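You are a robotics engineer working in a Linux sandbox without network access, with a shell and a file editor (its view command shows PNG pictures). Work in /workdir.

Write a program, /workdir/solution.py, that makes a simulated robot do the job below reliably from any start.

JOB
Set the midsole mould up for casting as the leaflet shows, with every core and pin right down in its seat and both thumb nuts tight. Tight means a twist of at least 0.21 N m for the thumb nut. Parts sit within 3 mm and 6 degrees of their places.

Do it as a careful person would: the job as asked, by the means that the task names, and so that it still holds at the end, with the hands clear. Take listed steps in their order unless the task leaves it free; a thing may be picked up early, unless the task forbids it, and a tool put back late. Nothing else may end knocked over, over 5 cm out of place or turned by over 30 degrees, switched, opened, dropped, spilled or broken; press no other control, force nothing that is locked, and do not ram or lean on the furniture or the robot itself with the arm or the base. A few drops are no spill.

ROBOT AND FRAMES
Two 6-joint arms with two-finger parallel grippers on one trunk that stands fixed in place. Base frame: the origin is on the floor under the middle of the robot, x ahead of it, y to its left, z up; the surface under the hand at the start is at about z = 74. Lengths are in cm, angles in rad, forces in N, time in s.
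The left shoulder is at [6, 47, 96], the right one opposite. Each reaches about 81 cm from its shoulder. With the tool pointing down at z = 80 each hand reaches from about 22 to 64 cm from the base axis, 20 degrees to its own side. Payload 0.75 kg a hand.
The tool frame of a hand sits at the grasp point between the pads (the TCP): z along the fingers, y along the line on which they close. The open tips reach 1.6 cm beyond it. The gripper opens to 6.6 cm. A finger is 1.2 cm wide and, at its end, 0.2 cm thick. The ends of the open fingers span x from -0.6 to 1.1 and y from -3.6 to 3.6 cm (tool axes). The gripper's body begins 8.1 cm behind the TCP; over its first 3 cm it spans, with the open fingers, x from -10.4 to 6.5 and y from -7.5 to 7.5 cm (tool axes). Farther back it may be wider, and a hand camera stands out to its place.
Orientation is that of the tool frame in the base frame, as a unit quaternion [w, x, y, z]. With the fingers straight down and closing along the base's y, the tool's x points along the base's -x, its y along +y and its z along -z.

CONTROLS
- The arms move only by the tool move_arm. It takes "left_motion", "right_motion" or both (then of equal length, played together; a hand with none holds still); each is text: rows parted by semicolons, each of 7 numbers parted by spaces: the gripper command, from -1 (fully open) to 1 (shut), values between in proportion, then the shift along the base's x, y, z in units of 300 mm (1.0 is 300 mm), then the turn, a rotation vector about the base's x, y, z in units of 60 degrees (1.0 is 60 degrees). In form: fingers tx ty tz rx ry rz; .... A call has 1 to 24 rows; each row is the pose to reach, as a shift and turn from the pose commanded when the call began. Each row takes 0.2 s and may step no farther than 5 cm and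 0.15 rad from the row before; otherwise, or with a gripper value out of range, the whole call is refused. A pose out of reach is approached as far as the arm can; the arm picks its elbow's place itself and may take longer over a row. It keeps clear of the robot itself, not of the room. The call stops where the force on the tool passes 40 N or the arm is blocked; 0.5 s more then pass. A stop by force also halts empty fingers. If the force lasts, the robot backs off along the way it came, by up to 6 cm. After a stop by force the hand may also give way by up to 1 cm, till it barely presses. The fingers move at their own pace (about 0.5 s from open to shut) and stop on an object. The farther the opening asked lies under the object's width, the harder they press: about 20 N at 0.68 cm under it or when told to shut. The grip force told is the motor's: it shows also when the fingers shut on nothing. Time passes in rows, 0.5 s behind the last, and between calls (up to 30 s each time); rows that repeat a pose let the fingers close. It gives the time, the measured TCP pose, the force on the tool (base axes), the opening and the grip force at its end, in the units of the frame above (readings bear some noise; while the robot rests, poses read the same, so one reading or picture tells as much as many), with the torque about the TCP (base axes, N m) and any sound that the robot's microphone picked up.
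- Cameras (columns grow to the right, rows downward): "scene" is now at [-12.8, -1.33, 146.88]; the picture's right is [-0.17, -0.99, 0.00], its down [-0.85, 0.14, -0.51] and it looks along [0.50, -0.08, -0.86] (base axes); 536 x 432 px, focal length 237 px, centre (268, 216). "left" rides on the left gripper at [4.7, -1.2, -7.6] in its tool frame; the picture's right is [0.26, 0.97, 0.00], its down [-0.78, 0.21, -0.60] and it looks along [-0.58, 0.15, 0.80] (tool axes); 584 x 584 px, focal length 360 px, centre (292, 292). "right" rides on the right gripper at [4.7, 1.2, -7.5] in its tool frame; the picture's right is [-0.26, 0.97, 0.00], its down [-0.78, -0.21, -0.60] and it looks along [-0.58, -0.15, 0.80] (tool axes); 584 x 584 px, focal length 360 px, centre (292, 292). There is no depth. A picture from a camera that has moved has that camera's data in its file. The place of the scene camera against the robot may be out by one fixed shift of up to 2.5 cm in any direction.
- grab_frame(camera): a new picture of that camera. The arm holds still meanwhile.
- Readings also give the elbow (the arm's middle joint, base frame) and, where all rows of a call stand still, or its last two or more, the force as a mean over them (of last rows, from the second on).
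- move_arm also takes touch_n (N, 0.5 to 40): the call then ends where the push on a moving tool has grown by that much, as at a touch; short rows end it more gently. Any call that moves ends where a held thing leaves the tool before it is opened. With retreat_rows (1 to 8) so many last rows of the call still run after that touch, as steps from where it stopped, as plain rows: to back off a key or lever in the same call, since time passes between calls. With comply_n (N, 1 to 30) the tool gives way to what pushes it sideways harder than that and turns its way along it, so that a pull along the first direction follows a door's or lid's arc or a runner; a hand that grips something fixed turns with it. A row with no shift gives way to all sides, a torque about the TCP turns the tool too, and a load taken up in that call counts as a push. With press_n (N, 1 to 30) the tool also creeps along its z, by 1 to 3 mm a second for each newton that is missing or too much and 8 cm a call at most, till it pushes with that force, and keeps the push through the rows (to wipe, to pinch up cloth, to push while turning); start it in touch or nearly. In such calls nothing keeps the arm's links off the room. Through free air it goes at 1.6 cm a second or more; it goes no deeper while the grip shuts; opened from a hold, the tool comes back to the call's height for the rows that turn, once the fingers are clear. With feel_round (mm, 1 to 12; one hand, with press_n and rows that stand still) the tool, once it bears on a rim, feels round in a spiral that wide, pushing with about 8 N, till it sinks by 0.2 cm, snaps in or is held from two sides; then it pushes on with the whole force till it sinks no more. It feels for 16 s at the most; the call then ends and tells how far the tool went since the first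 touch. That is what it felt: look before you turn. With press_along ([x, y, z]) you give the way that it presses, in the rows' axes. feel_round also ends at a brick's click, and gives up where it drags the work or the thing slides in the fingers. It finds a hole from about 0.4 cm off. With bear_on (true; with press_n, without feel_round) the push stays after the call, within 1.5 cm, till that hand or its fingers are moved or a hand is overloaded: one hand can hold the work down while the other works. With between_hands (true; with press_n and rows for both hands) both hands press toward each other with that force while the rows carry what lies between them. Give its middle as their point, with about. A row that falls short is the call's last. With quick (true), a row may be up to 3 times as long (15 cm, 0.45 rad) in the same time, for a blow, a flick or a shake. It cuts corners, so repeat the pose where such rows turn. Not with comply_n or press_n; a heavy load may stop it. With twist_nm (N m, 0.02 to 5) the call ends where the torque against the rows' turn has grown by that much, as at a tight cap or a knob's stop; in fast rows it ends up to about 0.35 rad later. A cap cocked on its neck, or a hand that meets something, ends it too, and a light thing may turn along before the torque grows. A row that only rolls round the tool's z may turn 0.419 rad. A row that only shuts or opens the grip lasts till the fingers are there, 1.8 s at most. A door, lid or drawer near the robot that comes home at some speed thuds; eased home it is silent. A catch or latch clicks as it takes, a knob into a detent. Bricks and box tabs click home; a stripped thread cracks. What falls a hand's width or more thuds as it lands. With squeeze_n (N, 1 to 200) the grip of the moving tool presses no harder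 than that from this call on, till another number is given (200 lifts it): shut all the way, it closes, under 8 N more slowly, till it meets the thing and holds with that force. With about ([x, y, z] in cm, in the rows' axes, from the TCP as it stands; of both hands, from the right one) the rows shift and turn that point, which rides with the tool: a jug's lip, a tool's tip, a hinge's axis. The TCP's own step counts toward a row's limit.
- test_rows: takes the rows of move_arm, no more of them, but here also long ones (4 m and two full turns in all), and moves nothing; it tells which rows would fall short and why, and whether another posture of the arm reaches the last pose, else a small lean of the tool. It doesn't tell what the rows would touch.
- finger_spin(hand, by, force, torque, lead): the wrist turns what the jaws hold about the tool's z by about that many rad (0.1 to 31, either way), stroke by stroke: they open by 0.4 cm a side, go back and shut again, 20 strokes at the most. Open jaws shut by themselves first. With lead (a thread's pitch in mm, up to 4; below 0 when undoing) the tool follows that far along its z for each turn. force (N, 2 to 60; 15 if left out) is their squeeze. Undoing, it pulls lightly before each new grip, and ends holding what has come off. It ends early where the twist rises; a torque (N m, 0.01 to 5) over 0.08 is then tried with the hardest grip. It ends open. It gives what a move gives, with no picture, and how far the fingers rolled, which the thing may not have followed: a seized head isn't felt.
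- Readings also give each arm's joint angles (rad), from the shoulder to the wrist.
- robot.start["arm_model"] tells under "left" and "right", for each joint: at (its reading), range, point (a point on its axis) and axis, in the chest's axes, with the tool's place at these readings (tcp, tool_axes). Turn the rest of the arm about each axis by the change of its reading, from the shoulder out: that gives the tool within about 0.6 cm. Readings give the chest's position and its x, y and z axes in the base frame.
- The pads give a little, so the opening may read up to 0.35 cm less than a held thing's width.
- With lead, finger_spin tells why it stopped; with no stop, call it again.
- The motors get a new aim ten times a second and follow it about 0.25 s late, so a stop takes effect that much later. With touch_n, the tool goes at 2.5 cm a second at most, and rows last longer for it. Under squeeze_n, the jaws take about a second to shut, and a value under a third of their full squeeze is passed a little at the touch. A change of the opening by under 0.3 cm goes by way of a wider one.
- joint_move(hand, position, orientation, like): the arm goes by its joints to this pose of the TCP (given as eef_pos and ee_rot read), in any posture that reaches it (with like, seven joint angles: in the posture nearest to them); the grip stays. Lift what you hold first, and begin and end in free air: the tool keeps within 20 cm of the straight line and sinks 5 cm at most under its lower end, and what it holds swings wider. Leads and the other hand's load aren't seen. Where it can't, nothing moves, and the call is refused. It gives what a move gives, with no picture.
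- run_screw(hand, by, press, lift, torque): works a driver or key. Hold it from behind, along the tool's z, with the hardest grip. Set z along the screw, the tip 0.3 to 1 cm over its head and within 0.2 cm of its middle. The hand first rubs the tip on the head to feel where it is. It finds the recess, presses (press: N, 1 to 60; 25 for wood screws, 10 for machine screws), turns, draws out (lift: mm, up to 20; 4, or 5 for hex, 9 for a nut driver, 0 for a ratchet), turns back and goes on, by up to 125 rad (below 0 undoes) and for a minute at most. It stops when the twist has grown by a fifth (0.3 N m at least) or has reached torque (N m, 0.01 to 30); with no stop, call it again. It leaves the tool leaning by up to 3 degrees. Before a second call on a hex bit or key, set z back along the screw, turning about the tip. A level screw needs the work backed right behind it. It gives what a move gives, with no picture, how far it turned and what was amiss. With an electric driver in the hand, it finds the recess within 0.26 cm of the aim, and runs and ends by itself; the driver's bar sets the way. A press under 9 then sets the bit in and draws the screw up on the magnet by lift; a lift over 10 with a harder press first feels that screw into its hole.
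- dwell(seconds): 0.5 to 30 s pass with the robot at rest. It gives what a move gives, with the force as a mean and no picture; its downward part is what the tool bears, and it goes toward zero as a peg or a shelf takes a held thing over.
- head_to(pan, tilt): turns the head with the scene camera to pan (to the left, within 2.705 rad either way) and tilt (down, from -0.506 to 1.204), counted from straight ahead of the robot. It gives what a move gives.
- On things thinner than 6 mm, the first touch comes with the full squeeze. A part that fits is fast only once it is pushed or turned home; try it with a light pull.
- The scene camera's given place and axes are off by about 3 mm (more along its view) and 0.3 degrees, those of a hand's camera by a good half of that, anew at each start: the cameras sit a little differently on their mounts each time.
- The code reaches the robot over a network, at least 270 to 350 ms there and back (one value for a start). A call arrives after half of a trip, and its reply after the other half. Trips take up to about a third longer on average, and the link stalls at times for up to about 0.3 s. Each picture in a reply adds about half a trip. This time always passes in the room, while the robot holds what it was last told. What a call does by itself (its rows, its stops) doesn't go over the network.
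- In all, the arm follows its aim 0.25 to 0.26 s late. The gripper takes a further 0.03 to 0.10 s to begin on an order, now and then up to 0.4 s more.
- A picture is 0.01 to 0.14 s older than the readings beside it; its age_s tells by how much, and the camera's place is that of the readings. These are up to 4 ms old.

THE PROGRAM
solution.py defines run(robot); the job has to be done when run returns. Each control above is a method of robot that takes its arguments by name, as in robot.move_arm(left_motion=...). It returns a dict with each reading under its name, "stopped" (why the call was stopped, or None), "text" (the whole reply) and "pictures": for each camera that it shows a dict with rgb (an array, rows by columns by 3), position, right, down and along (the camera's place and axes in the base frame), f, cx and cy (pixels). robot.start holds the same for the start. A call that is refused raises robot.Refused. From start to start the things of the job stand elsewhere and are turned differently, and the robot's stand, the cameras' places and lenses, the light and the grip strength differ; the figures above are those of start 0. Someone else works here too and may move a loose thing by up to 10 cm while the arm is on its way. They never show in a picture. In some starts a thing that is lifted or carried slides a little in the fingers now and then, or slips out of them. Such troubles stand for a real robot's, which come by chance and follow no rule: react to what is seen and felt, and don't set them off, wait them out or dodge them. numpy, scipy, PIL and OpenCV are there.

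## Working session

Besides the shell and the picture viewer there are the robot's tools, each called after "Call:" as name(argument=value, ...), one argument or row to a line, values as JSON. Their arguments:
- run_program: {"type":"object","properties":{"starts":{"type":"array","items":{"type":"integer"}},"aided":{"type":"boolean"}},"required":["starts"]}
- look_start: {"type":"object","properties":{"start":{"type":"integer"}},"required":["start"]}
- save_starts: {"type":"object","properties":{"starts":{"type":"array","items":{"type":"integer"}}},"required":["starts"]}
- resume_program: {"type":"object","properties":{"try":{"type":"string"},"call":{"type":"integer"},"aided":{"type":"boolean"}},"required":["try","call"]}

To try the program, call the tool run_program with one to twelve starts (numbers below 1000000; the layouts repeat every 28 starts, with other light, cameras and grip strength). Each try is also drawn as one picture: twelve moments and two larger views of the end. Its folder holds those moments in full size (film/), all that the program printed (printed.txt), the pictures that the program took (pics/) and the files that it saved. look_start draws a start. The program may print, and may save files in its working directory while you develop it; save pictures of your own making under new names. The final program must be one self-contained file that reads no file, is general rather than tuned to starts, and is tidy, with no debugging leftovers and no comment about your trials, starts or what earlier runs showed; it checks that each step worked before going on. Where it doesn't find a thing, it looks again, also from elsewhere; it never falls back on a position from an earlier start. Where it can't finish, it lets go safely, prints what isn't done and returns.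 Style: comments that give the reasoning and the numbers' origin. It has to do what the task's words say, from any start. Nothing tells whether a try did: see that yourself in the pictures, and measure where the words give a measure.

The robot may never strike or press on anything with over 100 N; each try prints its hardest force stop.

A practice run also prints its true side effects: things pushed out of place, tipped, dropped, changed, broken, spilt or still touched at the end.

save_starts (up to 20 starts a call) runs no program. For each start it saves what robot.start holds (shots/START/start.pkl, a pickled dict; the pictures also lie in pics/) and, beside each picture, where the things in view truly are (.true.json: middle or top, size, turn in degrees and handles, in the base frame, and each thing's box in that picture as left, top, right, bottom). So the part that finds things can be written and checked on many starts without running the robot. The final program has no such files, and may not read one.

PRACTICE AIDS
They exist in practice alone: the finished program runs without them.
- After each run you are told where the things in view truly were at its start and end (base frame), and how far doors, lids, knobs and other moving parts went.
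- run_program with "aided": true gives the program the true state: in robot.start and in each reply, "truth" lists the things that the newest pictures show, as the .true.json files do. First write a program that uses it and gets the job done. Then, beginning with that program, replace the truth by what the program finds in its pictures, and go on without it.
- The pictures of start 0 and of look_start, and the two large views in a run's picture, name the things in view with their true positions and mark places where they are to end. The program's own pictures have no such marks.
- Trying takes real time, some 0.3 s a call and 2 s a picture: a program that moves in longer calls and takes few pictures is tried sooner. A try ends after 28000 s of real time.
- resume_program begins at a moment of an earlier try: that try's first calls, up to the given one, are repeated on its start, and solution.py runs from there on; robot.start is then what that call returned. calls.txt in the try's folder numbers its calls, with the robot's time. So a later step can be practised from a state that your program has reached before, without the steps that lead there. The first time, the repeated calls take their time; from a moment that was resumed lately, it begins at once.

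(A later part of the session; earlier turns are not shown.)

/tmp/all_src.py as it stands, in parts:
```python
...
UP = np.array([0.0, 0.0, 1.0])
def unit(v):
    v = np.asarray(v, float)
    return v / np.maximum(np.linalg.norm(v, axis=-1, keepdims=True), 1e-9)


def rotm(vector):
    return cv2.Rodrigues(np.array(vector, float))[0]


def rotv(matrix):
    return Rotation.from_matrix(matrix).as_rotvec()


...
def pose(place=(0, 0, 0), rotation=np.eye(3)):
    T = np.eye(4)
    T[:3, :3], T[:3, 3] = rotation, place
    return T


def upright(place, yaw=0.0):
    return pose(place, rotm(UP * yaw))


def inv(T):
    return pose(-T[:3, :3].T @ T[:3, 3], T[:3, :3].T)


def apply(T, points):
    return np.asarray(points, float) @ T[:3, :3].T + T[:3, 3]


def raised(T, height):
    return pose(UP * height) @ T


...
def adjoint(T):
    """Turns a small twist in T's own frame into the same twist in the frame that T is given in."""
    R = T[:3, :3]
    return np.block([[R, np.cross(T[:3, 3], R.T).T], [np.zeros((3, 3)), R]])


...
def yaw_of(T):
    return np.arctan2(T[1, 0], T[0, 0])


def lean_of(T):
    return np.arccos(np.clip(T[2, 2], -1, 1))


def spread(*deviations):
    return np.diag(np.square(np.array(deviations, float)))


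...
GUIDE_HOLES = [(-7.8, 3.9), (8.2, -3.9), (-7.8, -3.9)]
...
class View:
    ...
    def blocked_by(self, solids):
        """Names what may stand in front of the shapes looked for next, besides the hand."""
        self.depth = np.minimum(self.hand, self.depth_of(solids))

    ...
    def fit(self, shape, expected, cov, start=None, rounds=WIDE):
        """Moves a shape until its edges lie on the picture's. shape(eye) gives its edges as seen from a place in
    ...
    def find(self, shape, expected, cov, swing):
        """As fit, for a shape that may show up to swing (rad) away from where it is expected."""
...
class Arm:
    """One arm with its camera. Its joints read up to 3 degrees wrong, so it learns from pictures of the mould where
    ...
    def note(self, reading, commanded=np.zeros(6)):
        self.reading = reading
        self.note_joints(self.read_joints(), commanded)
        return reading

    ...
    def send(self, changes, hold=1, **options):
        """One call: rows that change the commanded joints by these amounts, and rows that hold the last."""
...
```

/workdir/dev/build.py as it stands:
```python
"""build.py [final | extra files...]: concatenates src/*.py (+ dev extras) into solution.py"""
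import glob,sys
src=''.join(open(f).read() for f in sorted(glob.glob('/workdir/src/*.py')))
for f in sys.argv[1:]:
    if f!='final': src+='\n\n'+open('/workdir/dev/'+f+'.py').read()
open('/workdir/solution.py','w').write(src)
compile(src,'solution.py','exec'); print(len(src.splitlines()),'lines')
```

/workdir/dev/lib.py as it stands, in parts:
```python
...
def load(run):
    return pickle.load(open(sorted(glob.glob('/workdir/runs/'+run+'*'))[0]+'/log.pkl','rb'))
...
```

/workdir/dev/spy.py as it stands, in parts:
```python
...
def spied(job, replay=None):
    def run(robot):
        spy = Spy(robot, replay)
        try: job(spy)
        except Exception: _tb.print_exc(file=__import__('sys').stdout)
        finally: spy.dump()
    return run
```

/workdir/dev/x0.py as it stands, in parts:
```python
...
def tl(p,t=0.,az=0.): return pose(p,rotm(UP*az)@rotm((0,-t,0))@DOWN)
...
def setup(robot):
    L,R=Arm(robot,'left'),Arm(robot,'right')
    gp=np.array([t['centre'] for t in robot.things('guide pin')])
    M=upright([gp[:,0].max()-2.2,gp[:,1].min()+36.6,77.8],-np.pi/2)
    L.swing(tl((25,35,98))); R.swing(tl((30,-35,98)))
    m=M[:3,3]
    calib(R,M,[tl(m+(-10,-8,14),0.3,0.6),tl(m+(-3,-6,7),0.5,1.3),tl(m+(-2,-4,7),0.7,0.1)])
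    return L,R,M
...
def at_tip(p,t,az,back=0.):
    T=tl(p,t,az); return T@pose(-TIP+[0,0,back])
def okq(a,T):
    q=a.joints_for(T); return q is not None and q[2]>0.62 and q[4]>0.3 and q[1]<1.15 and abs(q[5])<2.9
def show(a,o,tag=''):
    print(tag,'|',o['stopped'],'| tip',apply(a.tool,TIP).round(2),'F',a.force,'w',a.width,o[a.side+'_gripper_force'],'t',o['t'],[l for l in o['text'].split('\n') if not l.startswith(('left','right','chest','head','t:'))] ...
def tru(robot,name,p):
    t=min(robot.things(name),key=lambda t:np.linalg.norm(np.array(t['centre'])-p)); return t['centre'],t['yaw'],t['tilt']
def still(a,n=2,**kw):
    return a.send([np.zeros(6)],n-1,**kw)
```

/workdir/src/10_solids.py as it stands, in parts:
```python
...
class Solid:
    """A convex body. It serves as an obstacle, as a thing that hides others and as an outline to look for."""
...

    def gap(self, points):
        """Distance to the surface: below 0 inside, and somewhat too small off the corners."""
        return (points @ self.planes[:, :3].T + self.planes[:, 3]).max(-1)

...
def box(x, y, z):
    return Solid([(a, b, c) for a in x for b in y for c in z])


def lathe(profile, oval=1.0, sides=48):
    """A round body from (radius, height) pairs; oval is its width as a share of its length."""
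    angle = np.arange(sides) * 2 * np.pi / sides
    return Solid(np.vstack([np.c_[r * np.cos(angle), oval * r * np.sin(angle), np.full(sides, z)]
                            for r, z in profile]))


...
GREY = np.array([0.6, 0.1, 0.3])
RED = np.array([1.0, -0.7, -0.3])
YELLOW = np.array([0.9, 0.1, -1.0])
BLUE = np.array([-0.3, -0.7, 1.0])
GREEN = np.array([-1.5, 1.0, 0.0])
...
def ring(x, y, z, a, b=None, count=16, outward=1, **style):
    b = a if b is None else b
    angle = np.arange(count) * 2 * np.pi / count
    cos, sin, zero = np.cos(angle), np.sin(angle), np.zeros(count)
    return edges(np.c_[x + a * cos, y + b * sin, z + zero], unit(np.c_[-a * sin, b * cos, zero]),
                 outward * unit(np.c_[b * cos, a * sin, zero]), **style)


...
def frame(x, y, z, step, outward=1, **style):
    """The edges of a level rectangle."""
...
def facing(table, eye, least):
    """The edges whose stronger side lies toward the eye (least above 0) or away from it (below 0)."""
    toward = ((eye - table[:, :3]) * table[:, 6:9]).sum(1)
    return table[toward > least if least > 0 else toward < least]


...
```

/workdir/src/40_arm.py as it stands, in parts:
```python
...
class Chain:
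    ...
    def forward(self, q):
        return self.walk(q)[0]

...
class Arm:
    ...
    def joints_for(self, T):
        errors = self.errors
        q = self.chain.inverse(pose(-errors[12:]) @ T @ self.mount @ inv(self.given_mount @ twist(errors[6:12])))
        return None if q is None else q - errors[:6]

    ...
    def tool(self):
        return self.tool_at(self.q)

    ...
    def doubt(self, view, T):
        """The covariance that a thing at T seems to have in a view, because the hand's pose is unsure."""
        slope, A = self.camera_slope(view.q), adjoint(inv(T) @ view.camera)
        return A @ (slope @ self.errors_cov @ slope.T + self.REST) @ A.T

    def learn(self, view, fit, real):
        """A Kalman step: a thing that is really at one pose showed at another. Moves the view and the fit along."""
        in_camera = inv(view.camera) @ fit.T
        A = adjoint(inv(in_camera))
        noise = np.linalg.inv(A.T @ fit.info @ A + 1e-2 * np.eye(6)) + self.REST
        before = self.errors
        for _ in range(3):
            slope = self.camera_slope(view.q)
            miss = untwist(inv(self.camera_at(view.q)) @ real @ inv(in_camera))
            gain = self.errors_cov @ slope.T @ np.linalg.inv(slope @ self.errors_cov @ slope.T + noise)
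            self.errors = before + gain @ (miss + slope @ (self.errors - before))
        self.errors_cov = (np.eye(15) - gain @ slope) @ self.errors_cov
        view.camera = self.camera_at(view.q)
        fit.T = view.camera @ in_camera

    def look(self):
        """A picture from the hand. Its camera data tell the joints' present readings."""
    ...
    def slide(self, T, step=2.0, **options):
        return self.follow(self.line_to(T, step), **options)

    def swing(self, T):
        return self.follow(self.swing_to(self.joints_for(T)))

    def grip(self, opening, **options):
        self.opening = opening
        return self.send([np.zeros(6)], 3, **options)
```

View /workdir/view/a.png

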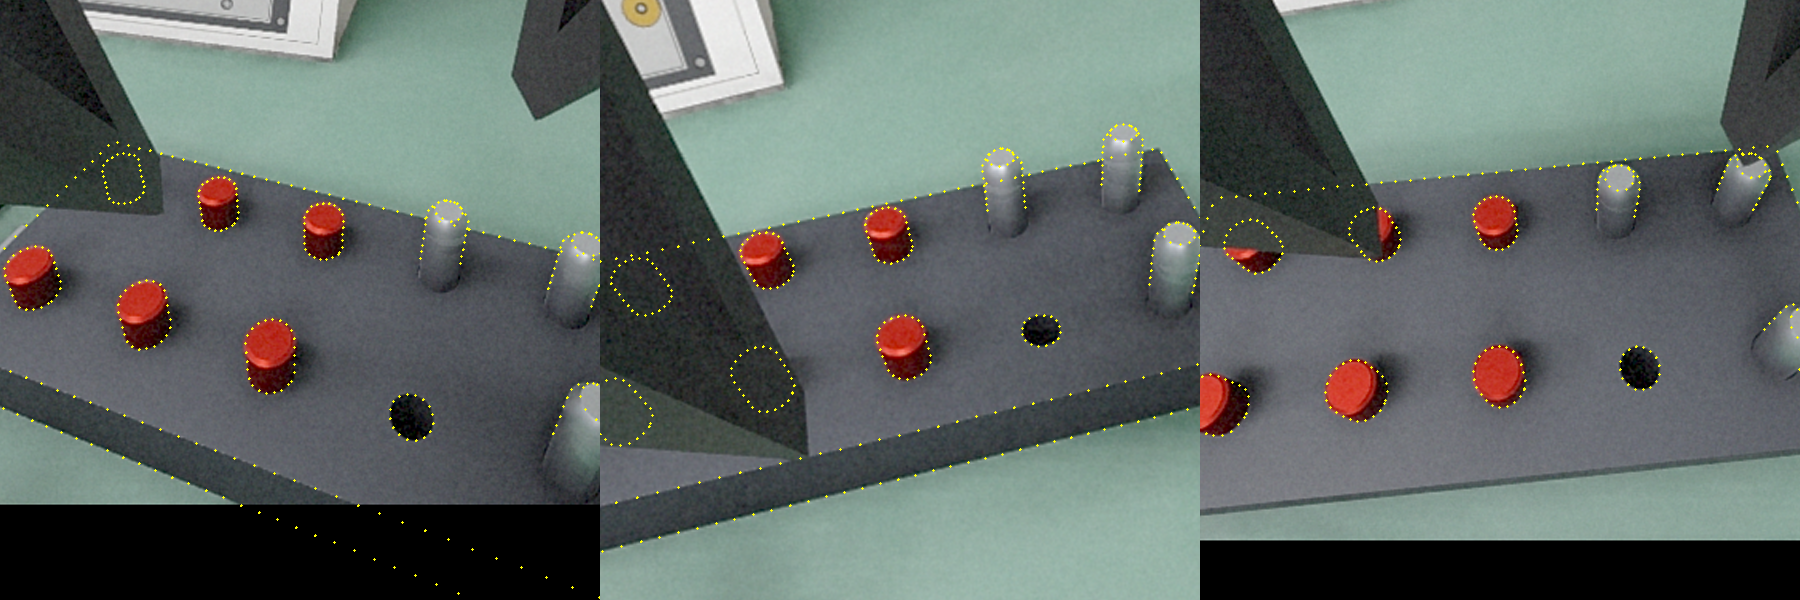

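```bash
cd /workdir
cat > src/25_parts.py <<'EOF'


# ---------------------------------------------------------------- the loose parts and their rack

class Kind:
    """A sort of part. Its frame lies in the middle of its foot, with x along its length.

    body is the piece that the fingers take and stem a thinner piece below it; rim is the border of its top face
    and marks are other edges on that face. period is the turn after which it looks the same (0 if round)."""

    def __init__(self, name, colour, body, rim, stem=None, marks=None, period=0.0):
        self.name, self.colour, self.body, self.rim, self.stem, self.period = name, colour, body, rim, stem, period
        self.marks = np.zeros((0, 14)) if marks is None else marks
        self.length, self.width = np.ptp(body.points[:, :2], axis=0)
        self.neck, self.height = body.points[:, 2].min(), body.points[:, 2].max()
        self.solids = [body] if stem is None else [body, stem]
        self.hulls = [solid.blunted() for solid in self.solids]

    def edges(self, eye):
        steel = self.colour is GREY
        outline = self.body.outline(eye, self.colour, either=steel)
        if eye[2] < self.height + 0.5:
            return outline

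        def frontal(table):
            """A wall seen at a grazing angle mirrors the bench, and then the rim above it looks like the outline."""
            outward = -unit(table[:, 6:9] * [1, 1, 0])
            return np.clip(((unit(eye - table[:, :3]) * outward).sum(1) - 0.2) / 0.3, 0, 1)

        lower = (outline[:, 2] < (self.neck + self.height) / 2) & (np.abs(outline[:, 5]) < 0.7)
        outline[lower, 12] *= frontal(outline[lower])
        rim = facing(self.rim, eye, -1.0)
        crease = frontal(rim) > 0.3
        rim[:, 9:12], rim[:, 13] = np.where(crease[:, None], 0.5, self.colour), crease | steel
        rim[:, 12] = 0.6
        return np.vstack([outline[outline[:, 12] > 0.05], rim, self.marks])


def oval_core(name, colour, a, b):
    """Both ends are chamfered by 0.1 over 0.24."""
    angle = np.arange(48) * np.pi / 24
    body = Solid(np.vstack([np.c_[(a - less) * np.cos(angle), (b - less) * np.sin(angle), np.full(48, z)]
                            for less, z in ((0.1, 0.0), (0.0, 0.25), (0.0, 1.97), (0.11, 2.2))]))
    return Kind(name, colour, body, ring(0, 0, 2.2, a - 0.11, b - 0.11, 56, -1), period=np.pi)


ARCH = Kind("arch core", YELLOW, box((-1.28, 1.28), (-0.68, 0.68), (0.02, 1.28)),
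            frame((-1.25, 1.25), (-0.65, 0.65), 1.3, 0.15, -1), period=np.pi)
BALL = oval_core("ball core", GREEN, 1.49, 1.39)
HEEL = oval_core("heel core", BLUE, 1.285, 1.09)
GUIDE = Kind("guide pin", GREY, lathe([(0.4, 0.0), (0.6, 0.38), (0.6, 4.02), (0.4, 4.4)], sides=32),
             ring(0, 0, 4.4, 0.4, None, 18, -1))
NUT = Kind("thumb nut", YELLOW, lathe([(1.465, 0.5), (1.465, 1.5)]), ring(0, 0, 1.5, 1.465, None, 48, -1),
           lathe([(0.8, 0.0), (0.8, 0.5)], sides=16), ring(0, 0, 1.5, 0.42, count=24))
PIN = Kind("core pin", RED, lathe([(0.63, 2.15), (0.63, 3.37), (0.52, 3.48)], sides=32),
           ring(0, 0, 3.48, 0.52, None, 20, -1), lathe([(0.25, 0.0), (0.25, 2.15)], sides=16))
BUSH = Kind("sprue bush", YELLOW, lathe([(1.1, 0.85), (1.1, 2.2)]), ring(0, 0, 2.2, 1.1, None, 40, -1),
            lathe([(0.5, 0.0), (0.5, 0.85)], sides=16), ring(0, 0, 2.2, 0.5, count=24))

# The rack's frame lies in the middle of its top face, with x toward the end that holds the guide pins.
RACK_HEIGHT = 2.4
RACK_BLOCK = box((-9.8, 9.8), (-4.4, 4.4), (-RACK_HEIGHT, 0.0))
RACK_TABS = box((-11.8, 11.8), (-1.0, 1.0), (-RACK_HEIGHT, -1.7))
RACK_PLACES = ([(PIN, (x, y, -PIN.neck)) for x in (-7.6, -3.8, 0.0) for y in (-2.2, 2.2)] +
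               [(GUIDE, (x, y, -1.6)) for x, y in ((7.6, -2.2), (7.6, 2.2), (3.8, 2.2))])
RACK_TOP = frame((-9.8, 9.8), (-4.4, 4.4), 0, 0.4)
RACK_CREASE = frame((-9.8, 9.8), (-4.4, 4.4), 0, 0.4, -1, weight=0.5)
RACK_FOOT = frame((-9.8, 9.8), (-4.4, 4.4), -RACK_HEIGHT, 0.5, weight=0.7)
RACK_HOLE = ring(3.8, -2.2, 0, 0.55, count=24)


def rack_edges(eye):
    return np.vstack([facing(RACK_TOP, eye, -0.01), facing(RACK_FOOT, eye, 2.0), facing(RACK_CREASE, eye, -2.0),
                      RACK_HOLE])
EOF
python3 - <<'EOF'
s=open('/workdir/src/10_solids.py').read()
s=s.replace('''    def gap(self, points):''','''    def blunted(self):
        """The eight-sided prism round an upright body; it is quicker to test against."""
        angle = np.arange(8) * np.pi / 4
        normals = np.vstack([np.c_[np.cos(angle), np.sin(angle), np.zeros(8)], UP, -UP])
        return Solid(self.points[::max(1, len(self.points) // 32) | 1],
                     np.c_[normals, -(self.points @ normals.T).max(0)])

    def gap(self, points):''')
open('/workdir/src/10_solids.py','w').write(s)
s=open('/workdir/src/40_arm.py').read()
s=s.replace('''    def learn(self, view, fit, real):
        """A Kalman step: a thing that is really at one pose showed at another. Moves the view and the fit along."""''','''    def learn(self, view, fit, real, real_cov=np.zeros((6, 6))):
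        """A Kalman step: a thing that is really at one pose showed at another. Moves the view and the fit along."""''')
s=s.replace('''+ 1e-2 * np.eye(6)) + self.REST
''','''+ 1e-2 * np.eye(6)) + self.REST
        noise += adjoint(in_camera) @ real_cov @ adjoint(in_camera).T
''')
open('/workdir/src/40_arm.py','w').write(s)
EOF
cat >> dev/x0.py <<'EOF'
def see_rack(a,K,first=False):
    v=a.look(); loose=spread(*([1,1,0.03,0.001,0.001,0.02] if first else [0.15,0.15,0.03,0.001,0.001,0.003]))
    f=v.find(rack_edges,K,a.doubt(v,K)+loose,0.06) if first else v.fit(rack_edges,K,a.doubt(v,K)+loose)
    a.learn(v,f,K,loose); print('  rack %.2f %d'%(f.share,f.count),(inv(K)@f.T)[:3,3]); return v,f.T
def see_mould(a,M,shape=mould_edges,block=()):
    v=a.look(); v.blocked_by(block); f=v.fit(shape,M,a.doubt(v,M)); a.learn(v,f,M); print('  mould %.2f %d'%(f.share,f.count),(inv(M)@f.T)[:3,3]); v.blocked_by([]); return v,f.T
def in_hand(a,v,kind,held,tag=''):
    E=a.tool@held; A=adjoint(inv(held))
    g=pose((0.33,0,1.2)); B=adjoint(inv(held)@g)
    f=v.fit(kind.edges,E,B@spread(0.15,0.05,0.15,0.01,0.06,0.02)@B.T); new=inv(a.tool)@f.T
    robot=a.robot; robot.log[-1].setdefault('fits',[]).append((kind.name,inv(v.camera)@f.T,a.width))
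    print('  in hand',tag,'%.2f %d'%(f.share,f.count),'foot moved',(new[:3,3]-held[:3,3]).round(2),'lean %.1f'%np.degrees(lean_of(f.T)),'true',tru(robot,kind.name,f.T[:3,3])[2]); return new
def press(a,n=10,**kw):
    down=a.chain.forward(a.q)[:3,:3]@a.tool[:3,:3].T@-UP
    return still(a,kw.pop('rows',2),press_n=n,press_along=[float(x) for x in down],**kw)
def put_pose(a,held,seat,t,az):
    """tool pose with the part upright on the seat, tool near (t,az)"""
    R0=tl((0,0,0),t,az)[:3,:3]; ax=R0@held[:3,2]; R1=rotm(np.cross(ax,UP))@R0
    return pose(seat-R1@held[:3,3],R1)
EOF
cat > dev/x2.py <<'EOF'
def job(robot):
    L,R,M=setup(robot); m=M[:3,3]; K=M@pose((29,0.5,-1.4))
    R.swing(tl(K[:3,3]+(-4,0,14),0.2,0.2)); v,S=see_rack(R,K,True); K=upright((*S[:2,3],76.4),yaw_of(S))
    for k,((_,place),hole) in enumerate(zip(RACK_PLACES[6:],GUIDE_HOLES)):
        h=apply(M,(*hole,0)); az=np.arctan2(h[1]+47,h[0]-6); depth=[1.3,1.8,1.3][k]
        t=next(t for t in np.arange(0,1,0.05) if okq(R,at_tip(h+(0,0,2),t,az)) and okq(R,at_tip(h+(0,0,8),t,az)))
        pin=apply(K,place); G=at_tip(pin+(0,0,4.4-depth),t,[0.9,0.8,0.4][k]); print('tilt',t,R.joints_for(G))
        R.opening=2.6; R.swing(raised(G,9)); R.slide(raised(G,3),hold=2); v,S=see_rack(R,K); P0=S@pose(place); G=pose(P0[:3,3]-pin)@G
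        show(R,R.slide(G,step=1,hold=2),'at pin')
        show(R,R.grip(0),'grip'); held=inv(R.tool)@P0; held=pose((0,-apply(held,(0,0,3.2))[1],0))@held; print('top in tool',apply(held,(0,0,4.4)))
        R.slide(raised(G,4),step=1); R.slide(raised(G,9)); held=in_hand(R,R.look(),GUIDE,held,'lifted')
        P=put_pose(R,held,h,t,az)
        R.swing(raised(P,6)); R.slide(raised(P,2.5),hold=2); v,S=see_mould(R,M); in_hand(R,v,GUIDE,held,'over'); h=apply(S,(*hole,0)); P=put_pose(R,held,h,t,az)
        off=pose([(0,0,0),(0.25,0.15,0),(0,0,0)][k])
        R.slide(off@raised(P,0.4),step=0.5,hold=2); R.look(); print('hover foot-hole',apply(R.tool@held,(0,0,0))-h)
        if k==2: show(R,R.slide(raised(P,-1.7),step=0.3,hold=2),'plain')
        else: show(R,press(R,10,feel_round=4),'feel')
        v=R.look(); print('foot-hole',apply(R.tool@held,(0,0,0))-h,tru(robot,'guide pin',R.tool[:3,3])); in_hand(R,v,GUIDE,held,'in')
        show(R,R.grip(2.6),'open'); R.slide(raised(R.tool,6)); R.look(); print(tru(robot,'guide pin',h))
run=spied(job)
EOF
python3 dev/build.py spy x0 x2
```

```text
931 lines
```

Call:
run_program(
  starts=[0],
  aided=true,
)

```text
start 0: the program ran to its end; ended at 131 s after 64 calls; force stops 0; side effects: none; picture: runs/013_start0/film.png
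truly, at the start (base frame, cm): core pin middle [46.8, -28.4, 76.0], turned -90.0 degrees; core pin middle [46.8, -32.2, 76.0], turned -90.0 degrees; core pin middle [51.2, -32.2, 76.0], turned -90.0 degrees; core pin middle [46.8, -36.0, 76.0], turned -90.0 degrees; core pin middle [51.2, -36.0, 76.0], turned -90.0 degrees; sprue bush middle [40.3, -30.7, 75.1], turned -110.0 degrees; guide pin middle [51.2, -39.8, 77.0], turned -90.0 degrees; guide pin middle [46.8, -43.6, 77.0], turned -90.0 degrees; guide pin middle [51.2, -43.6, 77.0], turned -90.0 degrees; heel core middle [32.1, -17.2, 75.1], turned -75.0 degrees; ball core middle [29.8, -25.6, 75.1], turned 146.0 degrees; arch core middle [33.1, -33.8, 74.6], turned -19.0 degrees; cover plate middle [34.4, 0.7, 75.6], turned -92.0 degrees; thumb nut middle [42.1, 20.4, 74.7], turned 68.0 degrees; thumb nut middle [54.2, 16.9, 74.7], turned 123.0 degrees
truly, at the end (base frame, cm): sprue bush middle [40.3, -30.7, 75.1], turned -110.0 degrees; guide pin middle [44.6, 0.8, 78.2], turned -58.0 degrees; guide pin middle [34.7, -15.8, 74.6], turned -98.0 degrees; heel core middle [32.1, -17.2, 75.1], turned -74.0 degrees; ball core middle [29.8, -25.6, 75.1], turned 146.0 degrees; arch core middle [33.1, -33.8, 74.6], turned -19.0 degrees; cover plate middle [34.4, 0.7, 75.6], turned -92.0 degrees; thumb nut middle [42.1, 20.4, 74.7], turned 68.0 degrees; thumb nut middle [54.2, 16.9, 74.7], turned 123.0 degrees; leaflet middle [72.7, -9.8, 87.3], turned -84.0 degrees
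  mould 0.98 76 [-0.048 -0.015 -0.022]
  in hand over 0.96 25 foot moved [-0.   -0.   -0.01] lean 0.2 true 1
hover foot-hole [ 0.337 -0.167 -0.077]
feel | stopped in row 2 (right hand): it sank and bears again, or is held from two sides; the commanded pose is now the measured one | tip [52.92  0.76 78.09] F [-2.  -0.9  6.3] w 1.05 19.9 t 51.0 ['the right tool went since the first touch: [-0.15, 0.29, -1.99]', 'stopped in row 2 (right hand): it sank and bears again, or is held from two sides; the commanded pose is now the measured one']
foot-hole [ 0.212  0.14  -2.078] ([52.5, 0.9, 78.2], -90.0, 2)
  in hand in 0.38 10 foot moved [0.09 0.01 0.01] lean 1.0 true 2
open | None | tip [52.94  0.77 78.1 ] F [2.9 2.  1.5] w 2.57 0.0 t 53.3 []
([52.4, 0.8, 78.2], -90.0, 0)
tilt 0.0 [ 0.097  0.584  1.664 -0.038  0.856 -0.665]
  rack 0.79 60 [ 0.001 -0.032  0.043]
at pin | None | tip [ 51.49 -43.61  77.02] F [-5.5 -0.7  2.3] w 2.57 0.1 t 64.6 []
grip | None | tip [ 51.64 -43.72  77.04] F [-5.4 -1.1  0.5] w 1.05 19.6 t 66.4 []
top in tool [ 0.065  0.003 -0.609]
  in hand lifted 0.93 12 foot moved [ 0.06 -0.01  0.  ] lean 0.5 true 1
  mould 0.92 83 [ 0.     0.025 -0.019]
  in hand over 0.71 9 foot moved [-0.01  0.   -0.  ] lean 0.3 true 1
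hover foot-hole [0.311 0.165 0.314]
feel | None | tip [ 45.3  -15.44  79.14] F [-2.6 -4.4  8.3] w 1.05 19.5 t 96.5 ['the right tool went since the first touch: [-0.08, -0.29, -0.7]']
foot-hole [ 0.411 -0.018 -0.803] ([44.9, -15.2, 80.0], -96.0, 4)
  in hand in 0.72 8 foot moved [-0.11  0.   -0.02] lean 2.0 true 4
open | None | tip [ 44.91 -15.26  78.66] F [-2.2 -2.6  1.3] w 2.57 0.1 t 98.8 []
([34.7, -15.8, 74.6], -98.0, 90)
tilt 0.2 [ 0.155  0.492  1.832  0.044  0.589 -0.268]
  rack 0.87 41 [ 0.039 -0.035  0.044]
at pin | None | tip [ 51.63 -39.87  77.65] F [1.3 0.8 3. ] w 2.57 0.1 t 108.3 []
grip | None | tip [ 51.63 -39.91  77.62] F [1.3 0.8 5.9] w 1.05 20.4 t 110.1 []
top in tool [-0.259 -0.002  0.064]
  in hand lifted 0.97 21 foot moved [-0.09 -0.01  0.04] lean 1.9 true 2
  mould 0.97 162 [-0.021 -0.031 -0.079]
  in hand over 0.95 21 foot moved [ 0.    0.01 -0.  ] lean 0.2 true 1
hover foot-hole [ 0.02  -0.095 -0.301]
plain | None | tip [45.01  0.62 78.6 ] F [ 4.1  5.7 11.5] w 1.05 20.0 t 125.4 []
foot-hole [ 0.153  0.061 -1.9  ] ([44.6, 0.8, 78.2], -58.0, 1)
  in hand in 0.34 7 foot moved [ 0.02 -0.02 -0.06] lean 0.6 true 1
open | None | tip [45.05  0.61 78.45] F [4.5 5.9 0.2] w 2.57 0.1 t 128.4 []
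([44.6, 0.8, 78.2], -58.0, 0)
```

```bash
cd /workdir; head -22 runs/013*/printed.txt | cut -c1-250
```

```text
mount True
calib 310 1.0
calib 311 1.0
calib 205 0.95
  rack 0.96 150 [-0.047  0.212  0.059]
tilt 0.4 [-0.067  0.381  2.102  0.651  0.491 -1.506]
  rack 0.90 87 [-0.007  0.028  0.075]
at pin | None | tip [ 47.18 -43.66  77.35] F [1.4 0.7 2.7] w 2.61 0.0 t 28.6 []
grip | None | tip [ 47.34 -43.74  77.3 ] F [ 2.5 -1.   5. ] w 1.05 20.7 t 30.4 []
top in tool [-0.682  0.008 -0.116]
  in hand lifted 0.94 25 foot moved [ 0.09  0.01 -0.01] lean 1.0 true 0
  mould 0.98 76 [-0.048 -0.015 -0.022]
  in hand over 0.96 25 foot moved [-0.   -0.   -0.01] lean 0.2 true 1
hover foot-hole [ 0.337 -0.167 -0.077]
feel | stopped in row 2 (right hand): it sank and bears again, or is held from two sides; the commanded pose is now the measured one | tip [52.92  0.76 78.09] F [-2.  -0.9  6.3] w 1.05 19.9 t 51.0 ['the right tool went since the first touch: [-0.15, 
foot-hole [ 0.212  0.14  -2.078] ([52.5, 0.9, 78.2], -90.0, 2)
  in hand in 0.38 10 foot moved [0.09 0.01 0.01] lean 1.0 true 2
open | None | tip [52.94  0.77 78.1 ] F [2.9 2.  1.5] w 2.57 0.0 t 53.3 []
([52.4, 0.8, 78.2], -90.0, 0)
tilt 0.0 [ 0.097  0.584  1.664 -0.038  0.856 -0.665]
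  rack 0.79 60 [ 0.001 -0.032  0.043]
at pin | None | tip [ 51.49 -43.61  77.02] F [-5.5 -0.7  2.3] w 2.57 0.1 t 64.6 []
```

```bash
cd /workdir
cat > dev/x5.py <<'EOF'
def job(robot):
    R=Arm(robot,'right'); R.swing(tl((47,-12,96),0.2,0.5)); R.slide(tl((47,-12,92),0.2,0.5),hold=3)
    for j,step,n in ((0,1.5,12),(2,3,12),(4,3,10),(1,4,14)):
        q0=R.q.copy(); out=[]; c=0
        for sg in (1,-1):
            for i in range(n):
                d=np.zeros(6); d[j]=sg*step/1000; c+=sg*step; R.send([d],2); out.append(np.r_[c,(R.q-q0)*1000])
        print('joint',j); print(np.array(out).T.round(1)[[0,1+j]]); print('others',np.abs(np.delete(np.array(out)[:,1:],j,1)).max(0).round(1))
run=spied(job)
EOF
python3 dev/build.py spy x0 x5
```

```text
920 lines
```

Call:
run_program(
  starts=[0],
  aided=true,
)

```text
start 0: the program ran to its end; ended at 141 s after 98 calls; force stops 0; side effects: none; picture: runs/014_start0/film.png
truly, at the start (base frame, cm): core pin middle [46.8, -28.4, 76.0], turned -90.0 degrees; core pin middle [46.8, -32.2, 76.0], turned -90.0 degrees; core pin middle [51.2, -32.2, 76.0], turned -90.0 degrees; core pin middle [46.8, -36.0, 76.0], turned -90.0 degrees; core pin middle [51.2, -36.0, 76.0], turned -90.0 degrees; sprue bush middle [40.3, -30.7, 75.1], turned -110.0 degrees; guide pin middle [51.2, -39.8, 77.0], turned -90.0 degrees; guide pin middle [46.8, -43.6, 77.0], turned -90.0 degrees; guide pin middle [51.2, -43.6, 77.0], turned -90.0 degrees; heel core middle [32.1, -17.2, 75.1], turned -75.0 degrees; ball core middle [29.8, -25.6, 75.1], turned 146.0 degrees; arch core middle [33.1, -33.8, 74.6], turned -19.0 degrees; cover plate middle [34.4, 0.7, 75.6], turned -92.0 degrees; thumb nut middle [42.1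, 20.4, 74.7], turned 68.0 degrees; thumb nut middle [54.2, 16.9, 74.7], turned 123.0 degrees
truly, at the end (base frame, cm): sprue bush middle [40.3, -30.7, 75.1], turned -110.0 degrees; heel core middle [32.1, -17.2, 75.1], turned -75.0 degrees; ball core middle [29.8, -25.6, 75.1], turned 146.0 degrees; arch core middle [33.1, -33.8, 74.6], turned -19.0 degrees; cover plate middle [34.4, 0.7, 75.6], turned -92.0 degrees; thumb nut middle [42.1, 20.4, 74.7], turned 68.0 degrees; thumb nut middle [54.2, 16.9, 74.7], turned 123.0 degrees; leaflet middle [72.7, -9.8, 87.3], turned -84.0 degrees
joint 0
[[ 1.5  3.   4.5  6.   7.5  9.  10.5 12.  13.5 15.  16.5 18.  16.5 15.  13.5 12.  10.5  9.   7.5  6.   4.5  3.   1.5  0. ]
 [-0.   2.3  3.7  5.1  5.1  5.4  5.5  8.2 10.9 12.1 12.1 15.5 15.8 15.8 15.8 15.6 14.  10.6  9.3  9.4  6.5  5.   5.7  5.3]]
others [5.5 3.8 2.2 7.1 7. ]
joint 2
[[ 3.   6.   9.  12.  15.  18.  21.  24.  27.  30.  33.  36.  33.  30.  27.  24.  21.  18.  15.  12.   9.   6.   3.   0. ]
 [ 1.7  3.1  2.9  4.2 12.  16.  16.6 19.9 21.1 25.  26.7 31.1 31.4 31.3 27.9 27.9 27.2 24.7 20.5 13.  12.   7.   6.5  5.2]]
others [3.4 3.  3.9 7.2 4. ]
joint 4
[[ 3.   6.   9.  12.  15.  18.  21.  24.  27.  30.  27.  24.  21.  18.  15.  12.   9.   6.   3.   0. ]
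 [ 0.4  0.1  7.3  7.3 14.  13.9 10.4 14.2 15.4 29.6 33.4 19.4 19.1 19.7 19.3 10.  10.3 11.9  6.7  6.8]]
others [1.5 0.5 7.1 4.3 6. ]
joint 1
[[ 4.   8.  12.  16.  20.  24.  28.  32.  36.  40.  44.  48.  52.  56.  52.  48.  44.  40.  36.  32.  28.  24.  20.  16.  12.   8.   4.   0. ]
 [ 0.3  1.7  2.4  9.9 10.8 10.6 22.9 24.3 24.8 33.2 35.6 38.9 42.4 42.5 42.7 42.8 43.2 43.2 43.4 43.6 42.8 42.2 42.3 33.3 32.6 31.9 25.8 24.8]]
others [ 0.9  5.7  5.4 15.9  0. ]
```

```bash
cd /workdir/dev && cat > t7.py <<'EOF'
from lib import *
class R: pass
log=load('014'); r=R(); r.start=dict(log[0]['out'])
r.start['pictures']={k:dict(p,rgb=cv2.imdecode(log[0]['jpg'][k],1)) for k,p in r.start['pictures'].items()}
a=Arm(r,'right'); C=np.eye(4); 
for i,e in enumerate(log[1:],1):
    row=np.array(e['kw']['right_motion'].split(';')[-1].split(),float)
    C=pose(C[:3,3]+row[1:4]*30,rotm(row[4:]*np.pi/3)@C[:3,:3]); a.note(e['out']); T=a.chain.forward(a.q)
    if i==50: C0,T0,q0=C,T,a.q
    f=lambda x:' '.join('%5.1f'%v for v in x)
    d=lambda A,B:np.r_[(A[:3,3]-B[:3,3])*10,rotv(A[:3,:3]@B[:3,:3].T)*1000]
    if 50<=i<=85: print(i,'cmd',f(d(C,C0)),'| got',f(d(T,T0)),'| q',f((a.q-q0)*1000),'t',e['out']['t'],e['out']['right_ft_force'])
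EOF
python3 t7.py
```

```text
50 cmd   0.0   0.0   0.0   0.0   0.0   0.0 | got   0.0   0.0   0.0   0.0   0.0   0.0 | q   0.0   0.0   0.0   0.0   0.0   0.0 t 72.7 [-5.5, -3.3, -0.2]
51 cmd  -0.4  -0.4  -0.1  -2.0   2.2  -0.1 | got   0.2   0.2   0.3   0.5  -0.6   0.0 | q   0.0   0.3  -1.4   0.0   0.4   0.0 t 74.1 [-1.2, -1.9, -1.1]
52 cmd  -0.9  -0.8  -0.2  -4.0   4.5  -0.2 | got   0.3   0.3   0.4   0.9  -1.0   0.0 | q   0.0   0.3  -1.7   0.0   0.1   0.0 t 75.5 [-0.9, -1.4, -0.3]
53 cmd  -1.3  -1.2  -0.3  -6.0   6.7  -0.4 | got  -0.7  -0.7   0.3  -4.1   4.0   1.6 | q  -0.1   0.0  -1.7  -0.0   7.3  -2.0 t 77.0 [-0.8, -1.4, -0.2]
54 cmd  -1.7  -1.6  -0.4  -8.0   8.9  -0.5 | got  -0.7  -0.7   0.3  -4.1   4.0   1.6 | q  -0.1   0.0  -1.7  -0.0   7.3  -2.0 t 78.4 [1.2, 0.9, -0.5]
55 cmd  -2.2  -2.0  -0.5 -10.0  11.2  -0.6 | got  -1.6  -1.5   0.3  -8.2   8.6   1.4 | q  -0.0  -0.1  -2.1  -0.0  14.0  -2.0 t 79.8 [-1.1, -1.2, -0.3]
56 cmd  -2.6  -2.4  -0.6 -12.0  13.4  -0.7 | got  -1.5  -1.5   0.4  -8.0   8.3   1.3 | q  -0.1  -0.2  -2.2  -0.1  13.9  -2.0 t 81.2 [-0.1, -0.8, -0.2]
57 cmd  -3.1  -2.8  -0.7 -14.0  15.6  -0.9 | got  -1.6  -1.6  -0.6  -7.8   8.1   1.4 | q  -0.2   0.1   0.6  -0.1  10.4  -2.0 t 82.6 [4.8, 4.4, 0.7]
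58 cmd  -3.5  -3.2  -0.8 -16.0  17.9  -1.0 | got  -2.5  -2.0  -0.9  -8.5  13.5   3.5 | q  -0.9   0.0   1.3   3.7  14.2  -6.0 t 84.0 [-0.9, -0.5, -1.3]
59 cmd  -3.9  -3.6  -0.9 -18.0  20.1  -1.1 | got  -2.4  -2.0  -0.8  -8.9  13.8   3.4 | q  -1.0   0.3   0.4   3.7  15.4  -6.0 t 85.4 [-0.5, -0.8, -1.0]
60 cmd  -4.4  -4.0  -1.0 -20.0  22.3  -1.2 | got  -4.4  -3.6  -0.6 -16.9  23.8   2.7 | q  -1.0  -0.2  -0.6   4.3  29.6  -6.0 t 86.8 [-5.0, -4.8, -1.4]
61 cmd  -3.9  -3.6  -0.9 -18.0  20.1  -1.1 | got  -3.9  -3.3   0.8 -16.2  22.9   2.4 | q  -1.1  -0.1  -5.6   4.3  33.4  -6.0 t 88.2 [-4.9, -3.7, -1.6]
62 cmd  -3.5  -3.2  -0.8 -16.0  17.9  -1.0 | got  -1.5  -1.5   1.4  -9.3   9.6   4.6 | q  -0.4   0.1  -6.4   0.6  19.4  -6.0 t 89.6 [0.5, 1.1, 0.5]
63 cmd  -3.1  -2.8  -0.7 -14.0  15.6  -0.9 | got  -1.5  -1.6   1.3  -9.4   9.7   4.5 | q  -0.5  -0.0  -5.9   0.5  19.1  -6.0 t 91.0 [1.1, 0.5, 1.2]
64 cmd  -2.6  -2.4  -0.6 -12.0  13.4  -0.7 | got  -1.6  -1.6   1.3  -9.6  10.0   4.6 | q  -0.4   0.1  -6.1   0.6  19.7  -6.0 t 92.4 [-4.8, -4.2, -1.1]
65 cmd  -2.2  -2.0  -0.5 -10.0  11.2  -0.6 | got  -1.4  -1.5   1.5  -9.1   9.3   4.5 | q  -0.5   0.0  -6.6   0.5  19.3  -6.0 t 93.8 [-3.3, -3.1, -1.4]
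66 cmd  -1.7  -1.6  -0.4  -8.0   8.9  -0.5 | got   0.2  -0.5   1.6  -3.2   2.5   4.4 | q  -1.0   0.4  -6.7   0.3  10.0  -6.0 t 95.2 [0.7, 0.9, 0.3]
67 cmd  -1.3  -1.2  -0.3  -6.0   6.7  -0.4 | got   0.1  -0.6   1.5  -3.6   2.9   4.4 | q  -1.0   0.4  -6.4   0.3  10.3  -6.0 t 96.6 [0.4, 0.8, 0.1]
68 cmd  -0.9  -0.8  -0.2  -4.0   4.5  -0.2 | got  -0.1  -0.7   1.5  -3.1   5.1   3.4 | q  -1.5   0.5  -6.8   2.2  11.9  -6.0 t 98.0 [-4.3, -3.8, -0.8]
69 cmd  -0.4  -0.4  -0.1  -2.0   2.2  -0.1 | got   0.6   0.2   1.8   0.6   1.0   3.9 | q  -1.2   0.4  -7.1   2.3   6.7  -6.0 t 99.4 [0.1, 0.0, 0.2]
70 cmd   0.0   0.0  -0.0  -0.0  -0.0   0.0 | got   0.6   0.2   1.9   0.7   0.9   3.9 | q  -1.2   0.3  -7.1   2.3   6.8  -6.0 t 100.8 [-3.1, -1.1, 0.0]
71 cmd  -0.1  -0.1  -2.2  -2.6   3.0   0.0 | got   1.0   0.6   1.9   2.3  -0.9   4.0 | q  -1.2   0.6  -7.4   2.3   4.4  -6.0 t 102.3 [-0.9, -1.1, 1.1]
72 cmd  -0.3  -0.2  -4.3  -5.3   6.0   0.0 | got   2.1   1.3   0.8   6.5  -5.7   4.0 | q  -1.5   2.0  -5.4   2.2  -5.4  -6.0 t 103.7 [-0.9, -1.1, 1.7]
73 cmd  -0.4  -0.3  -6.5  -7.9   9.0   0.0 | got   2.0   1.2   0.5   5.8  -4.9   4.0 | q  -1.6   2.6  -5.5   2.2  -4.9  -6.0 t 105.1 [0.5, 0.2, 1.2]
74 cmd  -0.5  -0.5  -8.6 -10.6  12.0   0.0 | got   0.0  -0.6  -4.6  -6.1   8.7   3.7 | q  -1.6  10.2  -3.1   2.2   3.2  -6.0 t 106.7 [-4.3, -3.9, 0.6]
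75 cmd  -0.7  -0.6 -10.8 -13.2  15.0   0.0 | got   1.4   0.4  -4.7  -2.4   1.7   4.8 | q  -1.3  11.1  -3.5   0.2  -5.1  -6.0 t 108.1 [-0.1, 0.8, 1.8]
76 cmd  -0.8  -0.7 -12.9 -15.8  18.0   0.0 | got   1.4   0.4  -5.0  -1.8   1.1   4.8 | q  -1.3  10.8  -1.8   0.2  -7.2  -6.0 t 109.5 [-1.4, -1.7, 1.9]
77 cmd  -1.0  -0.9 -15.1 -18.5  21.0   0.0 | got  -0.2  -0.7 -10.6 -15.0  16.1   4.8 | q  -0.9  23.2  -6.2   0.4   4.7  -6.0 t 110.9 [-6.6, -5.7, -0.4]
78 cmd  -1.2  -1.0 -17.2 -21.1  24.0   0.0 | got   0.0  -0.7 -11.3 -15.0  16.1   4.6 | q  -1.1  24.6  -6.2   0.3   3.4  -6.0 t 112.3 [-3.2, -2.3, 2.0]
79 cmd  -1.3  -1.2 -19.3 -23.8  27.0   0.0 | got   0.7   0.3 -11.3 -11.3  12.2   5.2 | q  -0.7  25.1  -6.6   0.5  -2.1  -6.0 t 113.7 [-0.7, -0.2, 1.6]
80 cmd  -1.5  -1.3 -21.5 -26.4  30.0   0.0 | got  -0.7  -1.1 -16.3 -21.2  23.3   4.8 | q  -0.8  33.5  -5.4   0.4   3.2  -6.0 t 115.1 [-4.8, -5.1, 0.0]
81 cmd  -1.7  -1.5 -23.6 -29.0  33.0   0.0 | got  -0.6  -1.1 -17.3 -22.2  24.4   4.8 | q  -0.9  35.8  -6.3   0.4   3.2  -6.0 t 116.5 [-2.7, -1.8, 1.4]
82 cmd  -1.9  -1.7 -25.8 -31.7  36.1   0.0 | got   0.2  -0.5 -19.0 -20.1  22.1   4.9 | q  -1.1  39.1  -5.9   0.3  -3.6  -6.0 t 117.9 [-2.0, -2.3, 0.8]
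83 cmd  -2.1  -1.9 -27.9 -34.3  39.1   0.0 | got   0.1  -0.6 -20.8 -22.1  24.4   4.9 | q  -1.1  42.7  -6.3   0.3  -3.7  -6.0 t 119.3 [-1.0, -0.6, 1.8]
84 cmd  -2.3  -2.0 -30.1 -37.0  42.1   0.0 | got   0.0  -0.8 -22.1 -21.6  23.8   4.9 | q  -1.3  42.8  -1.8   0.2  -9.1  -6.0 t 120.8 [0.8, 2.0, 2.0]
85 cmd  -2.1  -1.9 -27.9 -34.3  39.1   0.0 | got  -0.4  -1.2 -22.4 -23.4  25.9   4.8 | q  -1.3  43.0  -1.4   0.2  -6.9  -6.0 t 122.2 [-2.7, -1.4, 1.7]
```

```bash
cd /workdir && cat > dev/x5.py <<'EOF'
def raw(a,rows):
    return a.note(a.robot.move_arm(**{a.side+'_motion':';'.join(' '.join('%.6f'%v for v in np.r_[-1,np.array(r[:3])/30,np.array(r[3:])/(np.pi/3)]) for r in rows)}))
def job(robot):
    R=Arm(robot,'right'); R.swing(tl((47,-12,96),0.2,0.5)); R.slide(tl((47,-12,92),0.2,0.5),hold=3)
    rad=unit([41,35,0]); tan=np.cross(UP,rad)
    for name,d,n in (('radial',rad*0.05,10),('down',-UP*0.15,14)):
        q0=R.q.copy(); out=[]; c=0; p0=R.tool[:3,3]
        for sg in (1,-1):
            for i in range(n):
                c+=sg*np.linalg.norm(d)*10; raw(R,[np.r_[sg*d,0,0,0]]*2); out.append(np.r_[c,(R.q-q0)[[1,2,4]]*1000,(R.tool[:3,3]-p0)@rad*10,(R.tool[:3,3]-p0)[2]*10])
        print(name); print(np.array(out).T.round(1))
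    q0=R.q.copy(); out=[]; c=0
    for sg in (1,-1):
        for i in range(10):
            d=np.zeros(6); d[4]=sg*0.003; c+=sg*3; w=d+[0,0,0,0,0,0.04]; R.send([w,d],2); out.append(np.r_[c,(R.q-q0)*1000])
    print('wiggled'); print(np.array(out).T.round(1))
run=spied(job)
EOF
python3 dev/build.py spy x0 x5
```

```text
928 lines
```

Call:
run_program(
  starts=[0],
  aided=true,
)

```text
start 0: the program ran to its end; ended at 95 s after 70 calls; force stops 0; side effects: none; picture: runs/015_start0/film.png
truly, at the start (base frame, cm): core pin middle [46.8, -28.4, 76.0], turned -90.0 degrees; core pin middle [46.8, -32.2, 76.0], turned -90.0 degrees; core pin middle [51.2, -32.2, 76.0], turned -90.0 degrees; core pin middle [46.8, -36.0, 76.0], turned -90.0 degrees; core pin middle [51.2, -36.0, 76.0], turned -90.0 degrees; sprue bush middle [40.3, -30.7, 75.1], turned -110.0 degrees; guide pin middle [51.2, -39.8, 77.0], turned -90.0 degrees; guide pin middle [46.8, -43.6, 77.0], turned -90.0 degrees; guide pin middle [51.2, -43.6, 77.0], turned -90.0 degrees; heel core middle [32.1, -17.2, 75.1], turned -75.0 degrees; ball core middle [29.8, -25.6, 75.1], turned 146.0 degrees; arch core middle [33.1, -33.8, 74.6], turned -19.0 degrees; cover plate middle [34.4, 0.7, 75.6], turned -92.0 degrees; thumb nut middle [42.1, 20.4, 74.7], turned 68.0 degrees; thumb nut middle [54.2, 16.9, 74.7], turned 123.0 degrees
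truly, at the end (base frame, cm): sprue bush middle [40.3, -30.7, 75.1], turned -110.0 degrees; heel core middle [32.1, -17.2, 75.1], turned -75.0 degrees; ball core middle [29.8, -25.6, 75.1], turned 146.0 degrees; arch core middle [33.1, -33.8, 74.6], turned -19.0 degrees; cover plate middle [34.4, 0.7, 75.6], turned -92.0 degrees; thumb nut middle [42.1, 20.4, 74.7], turned 68.0 degrees; thumb nut middle [54.2, 16.9, 74.7], turned 123.0 degrees; leaflet middle [72.7, -9.8, 87.3], turned -84.0 degrees
8   9.4  10.2  10.3  12.2  12.3  15.   17.3  17.4  18.4  18.5  18.3  18.5  19.1  19.   18.5  18.1  18.1]
 [  0.1  -0.2   0.1  -5.   -6.9  -7.4 -10.9 -11.4 -14.7 -20.3 -20.7 -22.5 -22.5 -21.1 -20.8 -19.2 -17.1  -7.9  -6.8  -4.2]
 [ -0.    0.2   0.2   3.7   5.4   5.    7.8   7.4   8.8  10.9  10.5  12.7  12.6   9.2   9.4   8.8   9.7   6.1   5.6   3.2]
 [ -0.1  -0.1  -0.3   0.2   0.3   0.5   0.8   1.    1.5   2.5   2.6   2.6   2.6   3.    2.8   2.5   1.7  -0.   -0.2  -0.4]
 [ -1.3  -1.5  -2.6  -3.5  -3.4  -3.3  -3.3  -3.2  -3.6  -3.1  -3.   -3.   -3.1  -3.3  -3.5  -4.4  -5.   -7.6  -7.7  -8.5]]
down
[[  1.5   3.    4.5   6.    7.5   9.   10.5  12.   13.5  15.   16.5  18.   19.5  21.   19.5  18.   16.5  15.   13.5  12.   10.5   9.    7.5   6.    4.5   3.    1.5   0. ]
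 [ -0.3  -0.4  -0.7  -0.8  -0.8  -0.5  -0.4  -0.3  -0.3   0.1   0.4  -0.1   1.1   1.9   2.    2.    2.3   2.4   2.1   2.3   2.2   2.2   2.2   1.4   1.    1.1   0.6   0.8]
 [  5.    6.9  14.2  14.6  15.5  18.7  19.5  20.9  27.   27.3  32.5  34.5  39.3  39.8  40.3  40.6  40.2  40.3  39.9  38.2  37.5  35.8  33.8  28.3  26.5  18.5  17.8  16.5]
 [ -4.5  -9.6 -15.  -16.6 -19.9 -25.7 -29.6 -32.6 -40.3 -41.2 -46.7 -49.6 -55.2 -55.1 -55.5 -55.3 -53.2 -49.1 -44.4 -40.2 -37.7 -33.5 -29.3 -23.5 -20.2 -14.  -12.4  -7.9]
 [ -0.5   0.   -0.9  -0.7  -0.3  -0.1   0.5   0.7   0.5   0.5   0.1   0.2  -0.2  -0.4  -0.5  -0.6  -0.9  -1.7  -2.5  -2.9  -3.2  -3.5  -3.8  -3.3  -3.4  -2.4  -2.5  -3. ]
 [ -1.3  -1.7  -3.7  -3.7  -3.9  -4.9  -5.1  -5.5  -7.2  -7.5  -9.1  -9.4 -11.4 -12.  -12.2 -12.3 -12.4 -12.6 -12.5 -12.2 -12.  -11.6 -11.1  -9.1  -8.4  -6.1  -5.7  -5.5]]
wiggled
[[  3.    6.    9.   12.   15.   18.   21.   24.   27.   30.   27.   24.   21.   18.   15.   12.    9.    6.    3.    0. ]
 [  0.2   0.5  -0.1   0.    0.    0.1   0.2   0.6   0.3   0.5   0.1  -0.1   0.2   0.    0.3   0.    0.    0.5   0.5   0.4]
 [ -0.6  -0.9  -0.8  -1.3  -2.   -2.1  -2.5  -3.5  -3.7  -4.   -4.6  -4.8  -4.5  -5.1  -4.7  -5.6  -5.3  -5.3  -5.8  -5.8]
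 [ -6.6  -7.1  -8.5  -8.6  -7.3  -7.1  -6.9  -6.8  -7.   -7.2  -7.2 -10.5  -9.4  -8.6  -9.2  -7.   -8.2  -8.9  -8.3  -8.7]
 [ -1.9   0.2  -0.    0.   -0.    0.   -1.9  -1.8   2.1   0.2   0.   -0.1   0.1   0.    0.1  -2.    0.    0.2   2.2  -1.9]
 [ 10.6  12.4  15.3  14.5  21.2  17.4  21.9  28.4  28.3  33.2  29.6  30.5  20.5  22.4  13.7  15.3  15.8  10.2   9.    7.6]
 [ 10.    5.    9.    7.    5.    7.    7.    5.    2.    9.    3.    0.    3.    2.    5.    5.    5.   10.    3.    3. ]]
```

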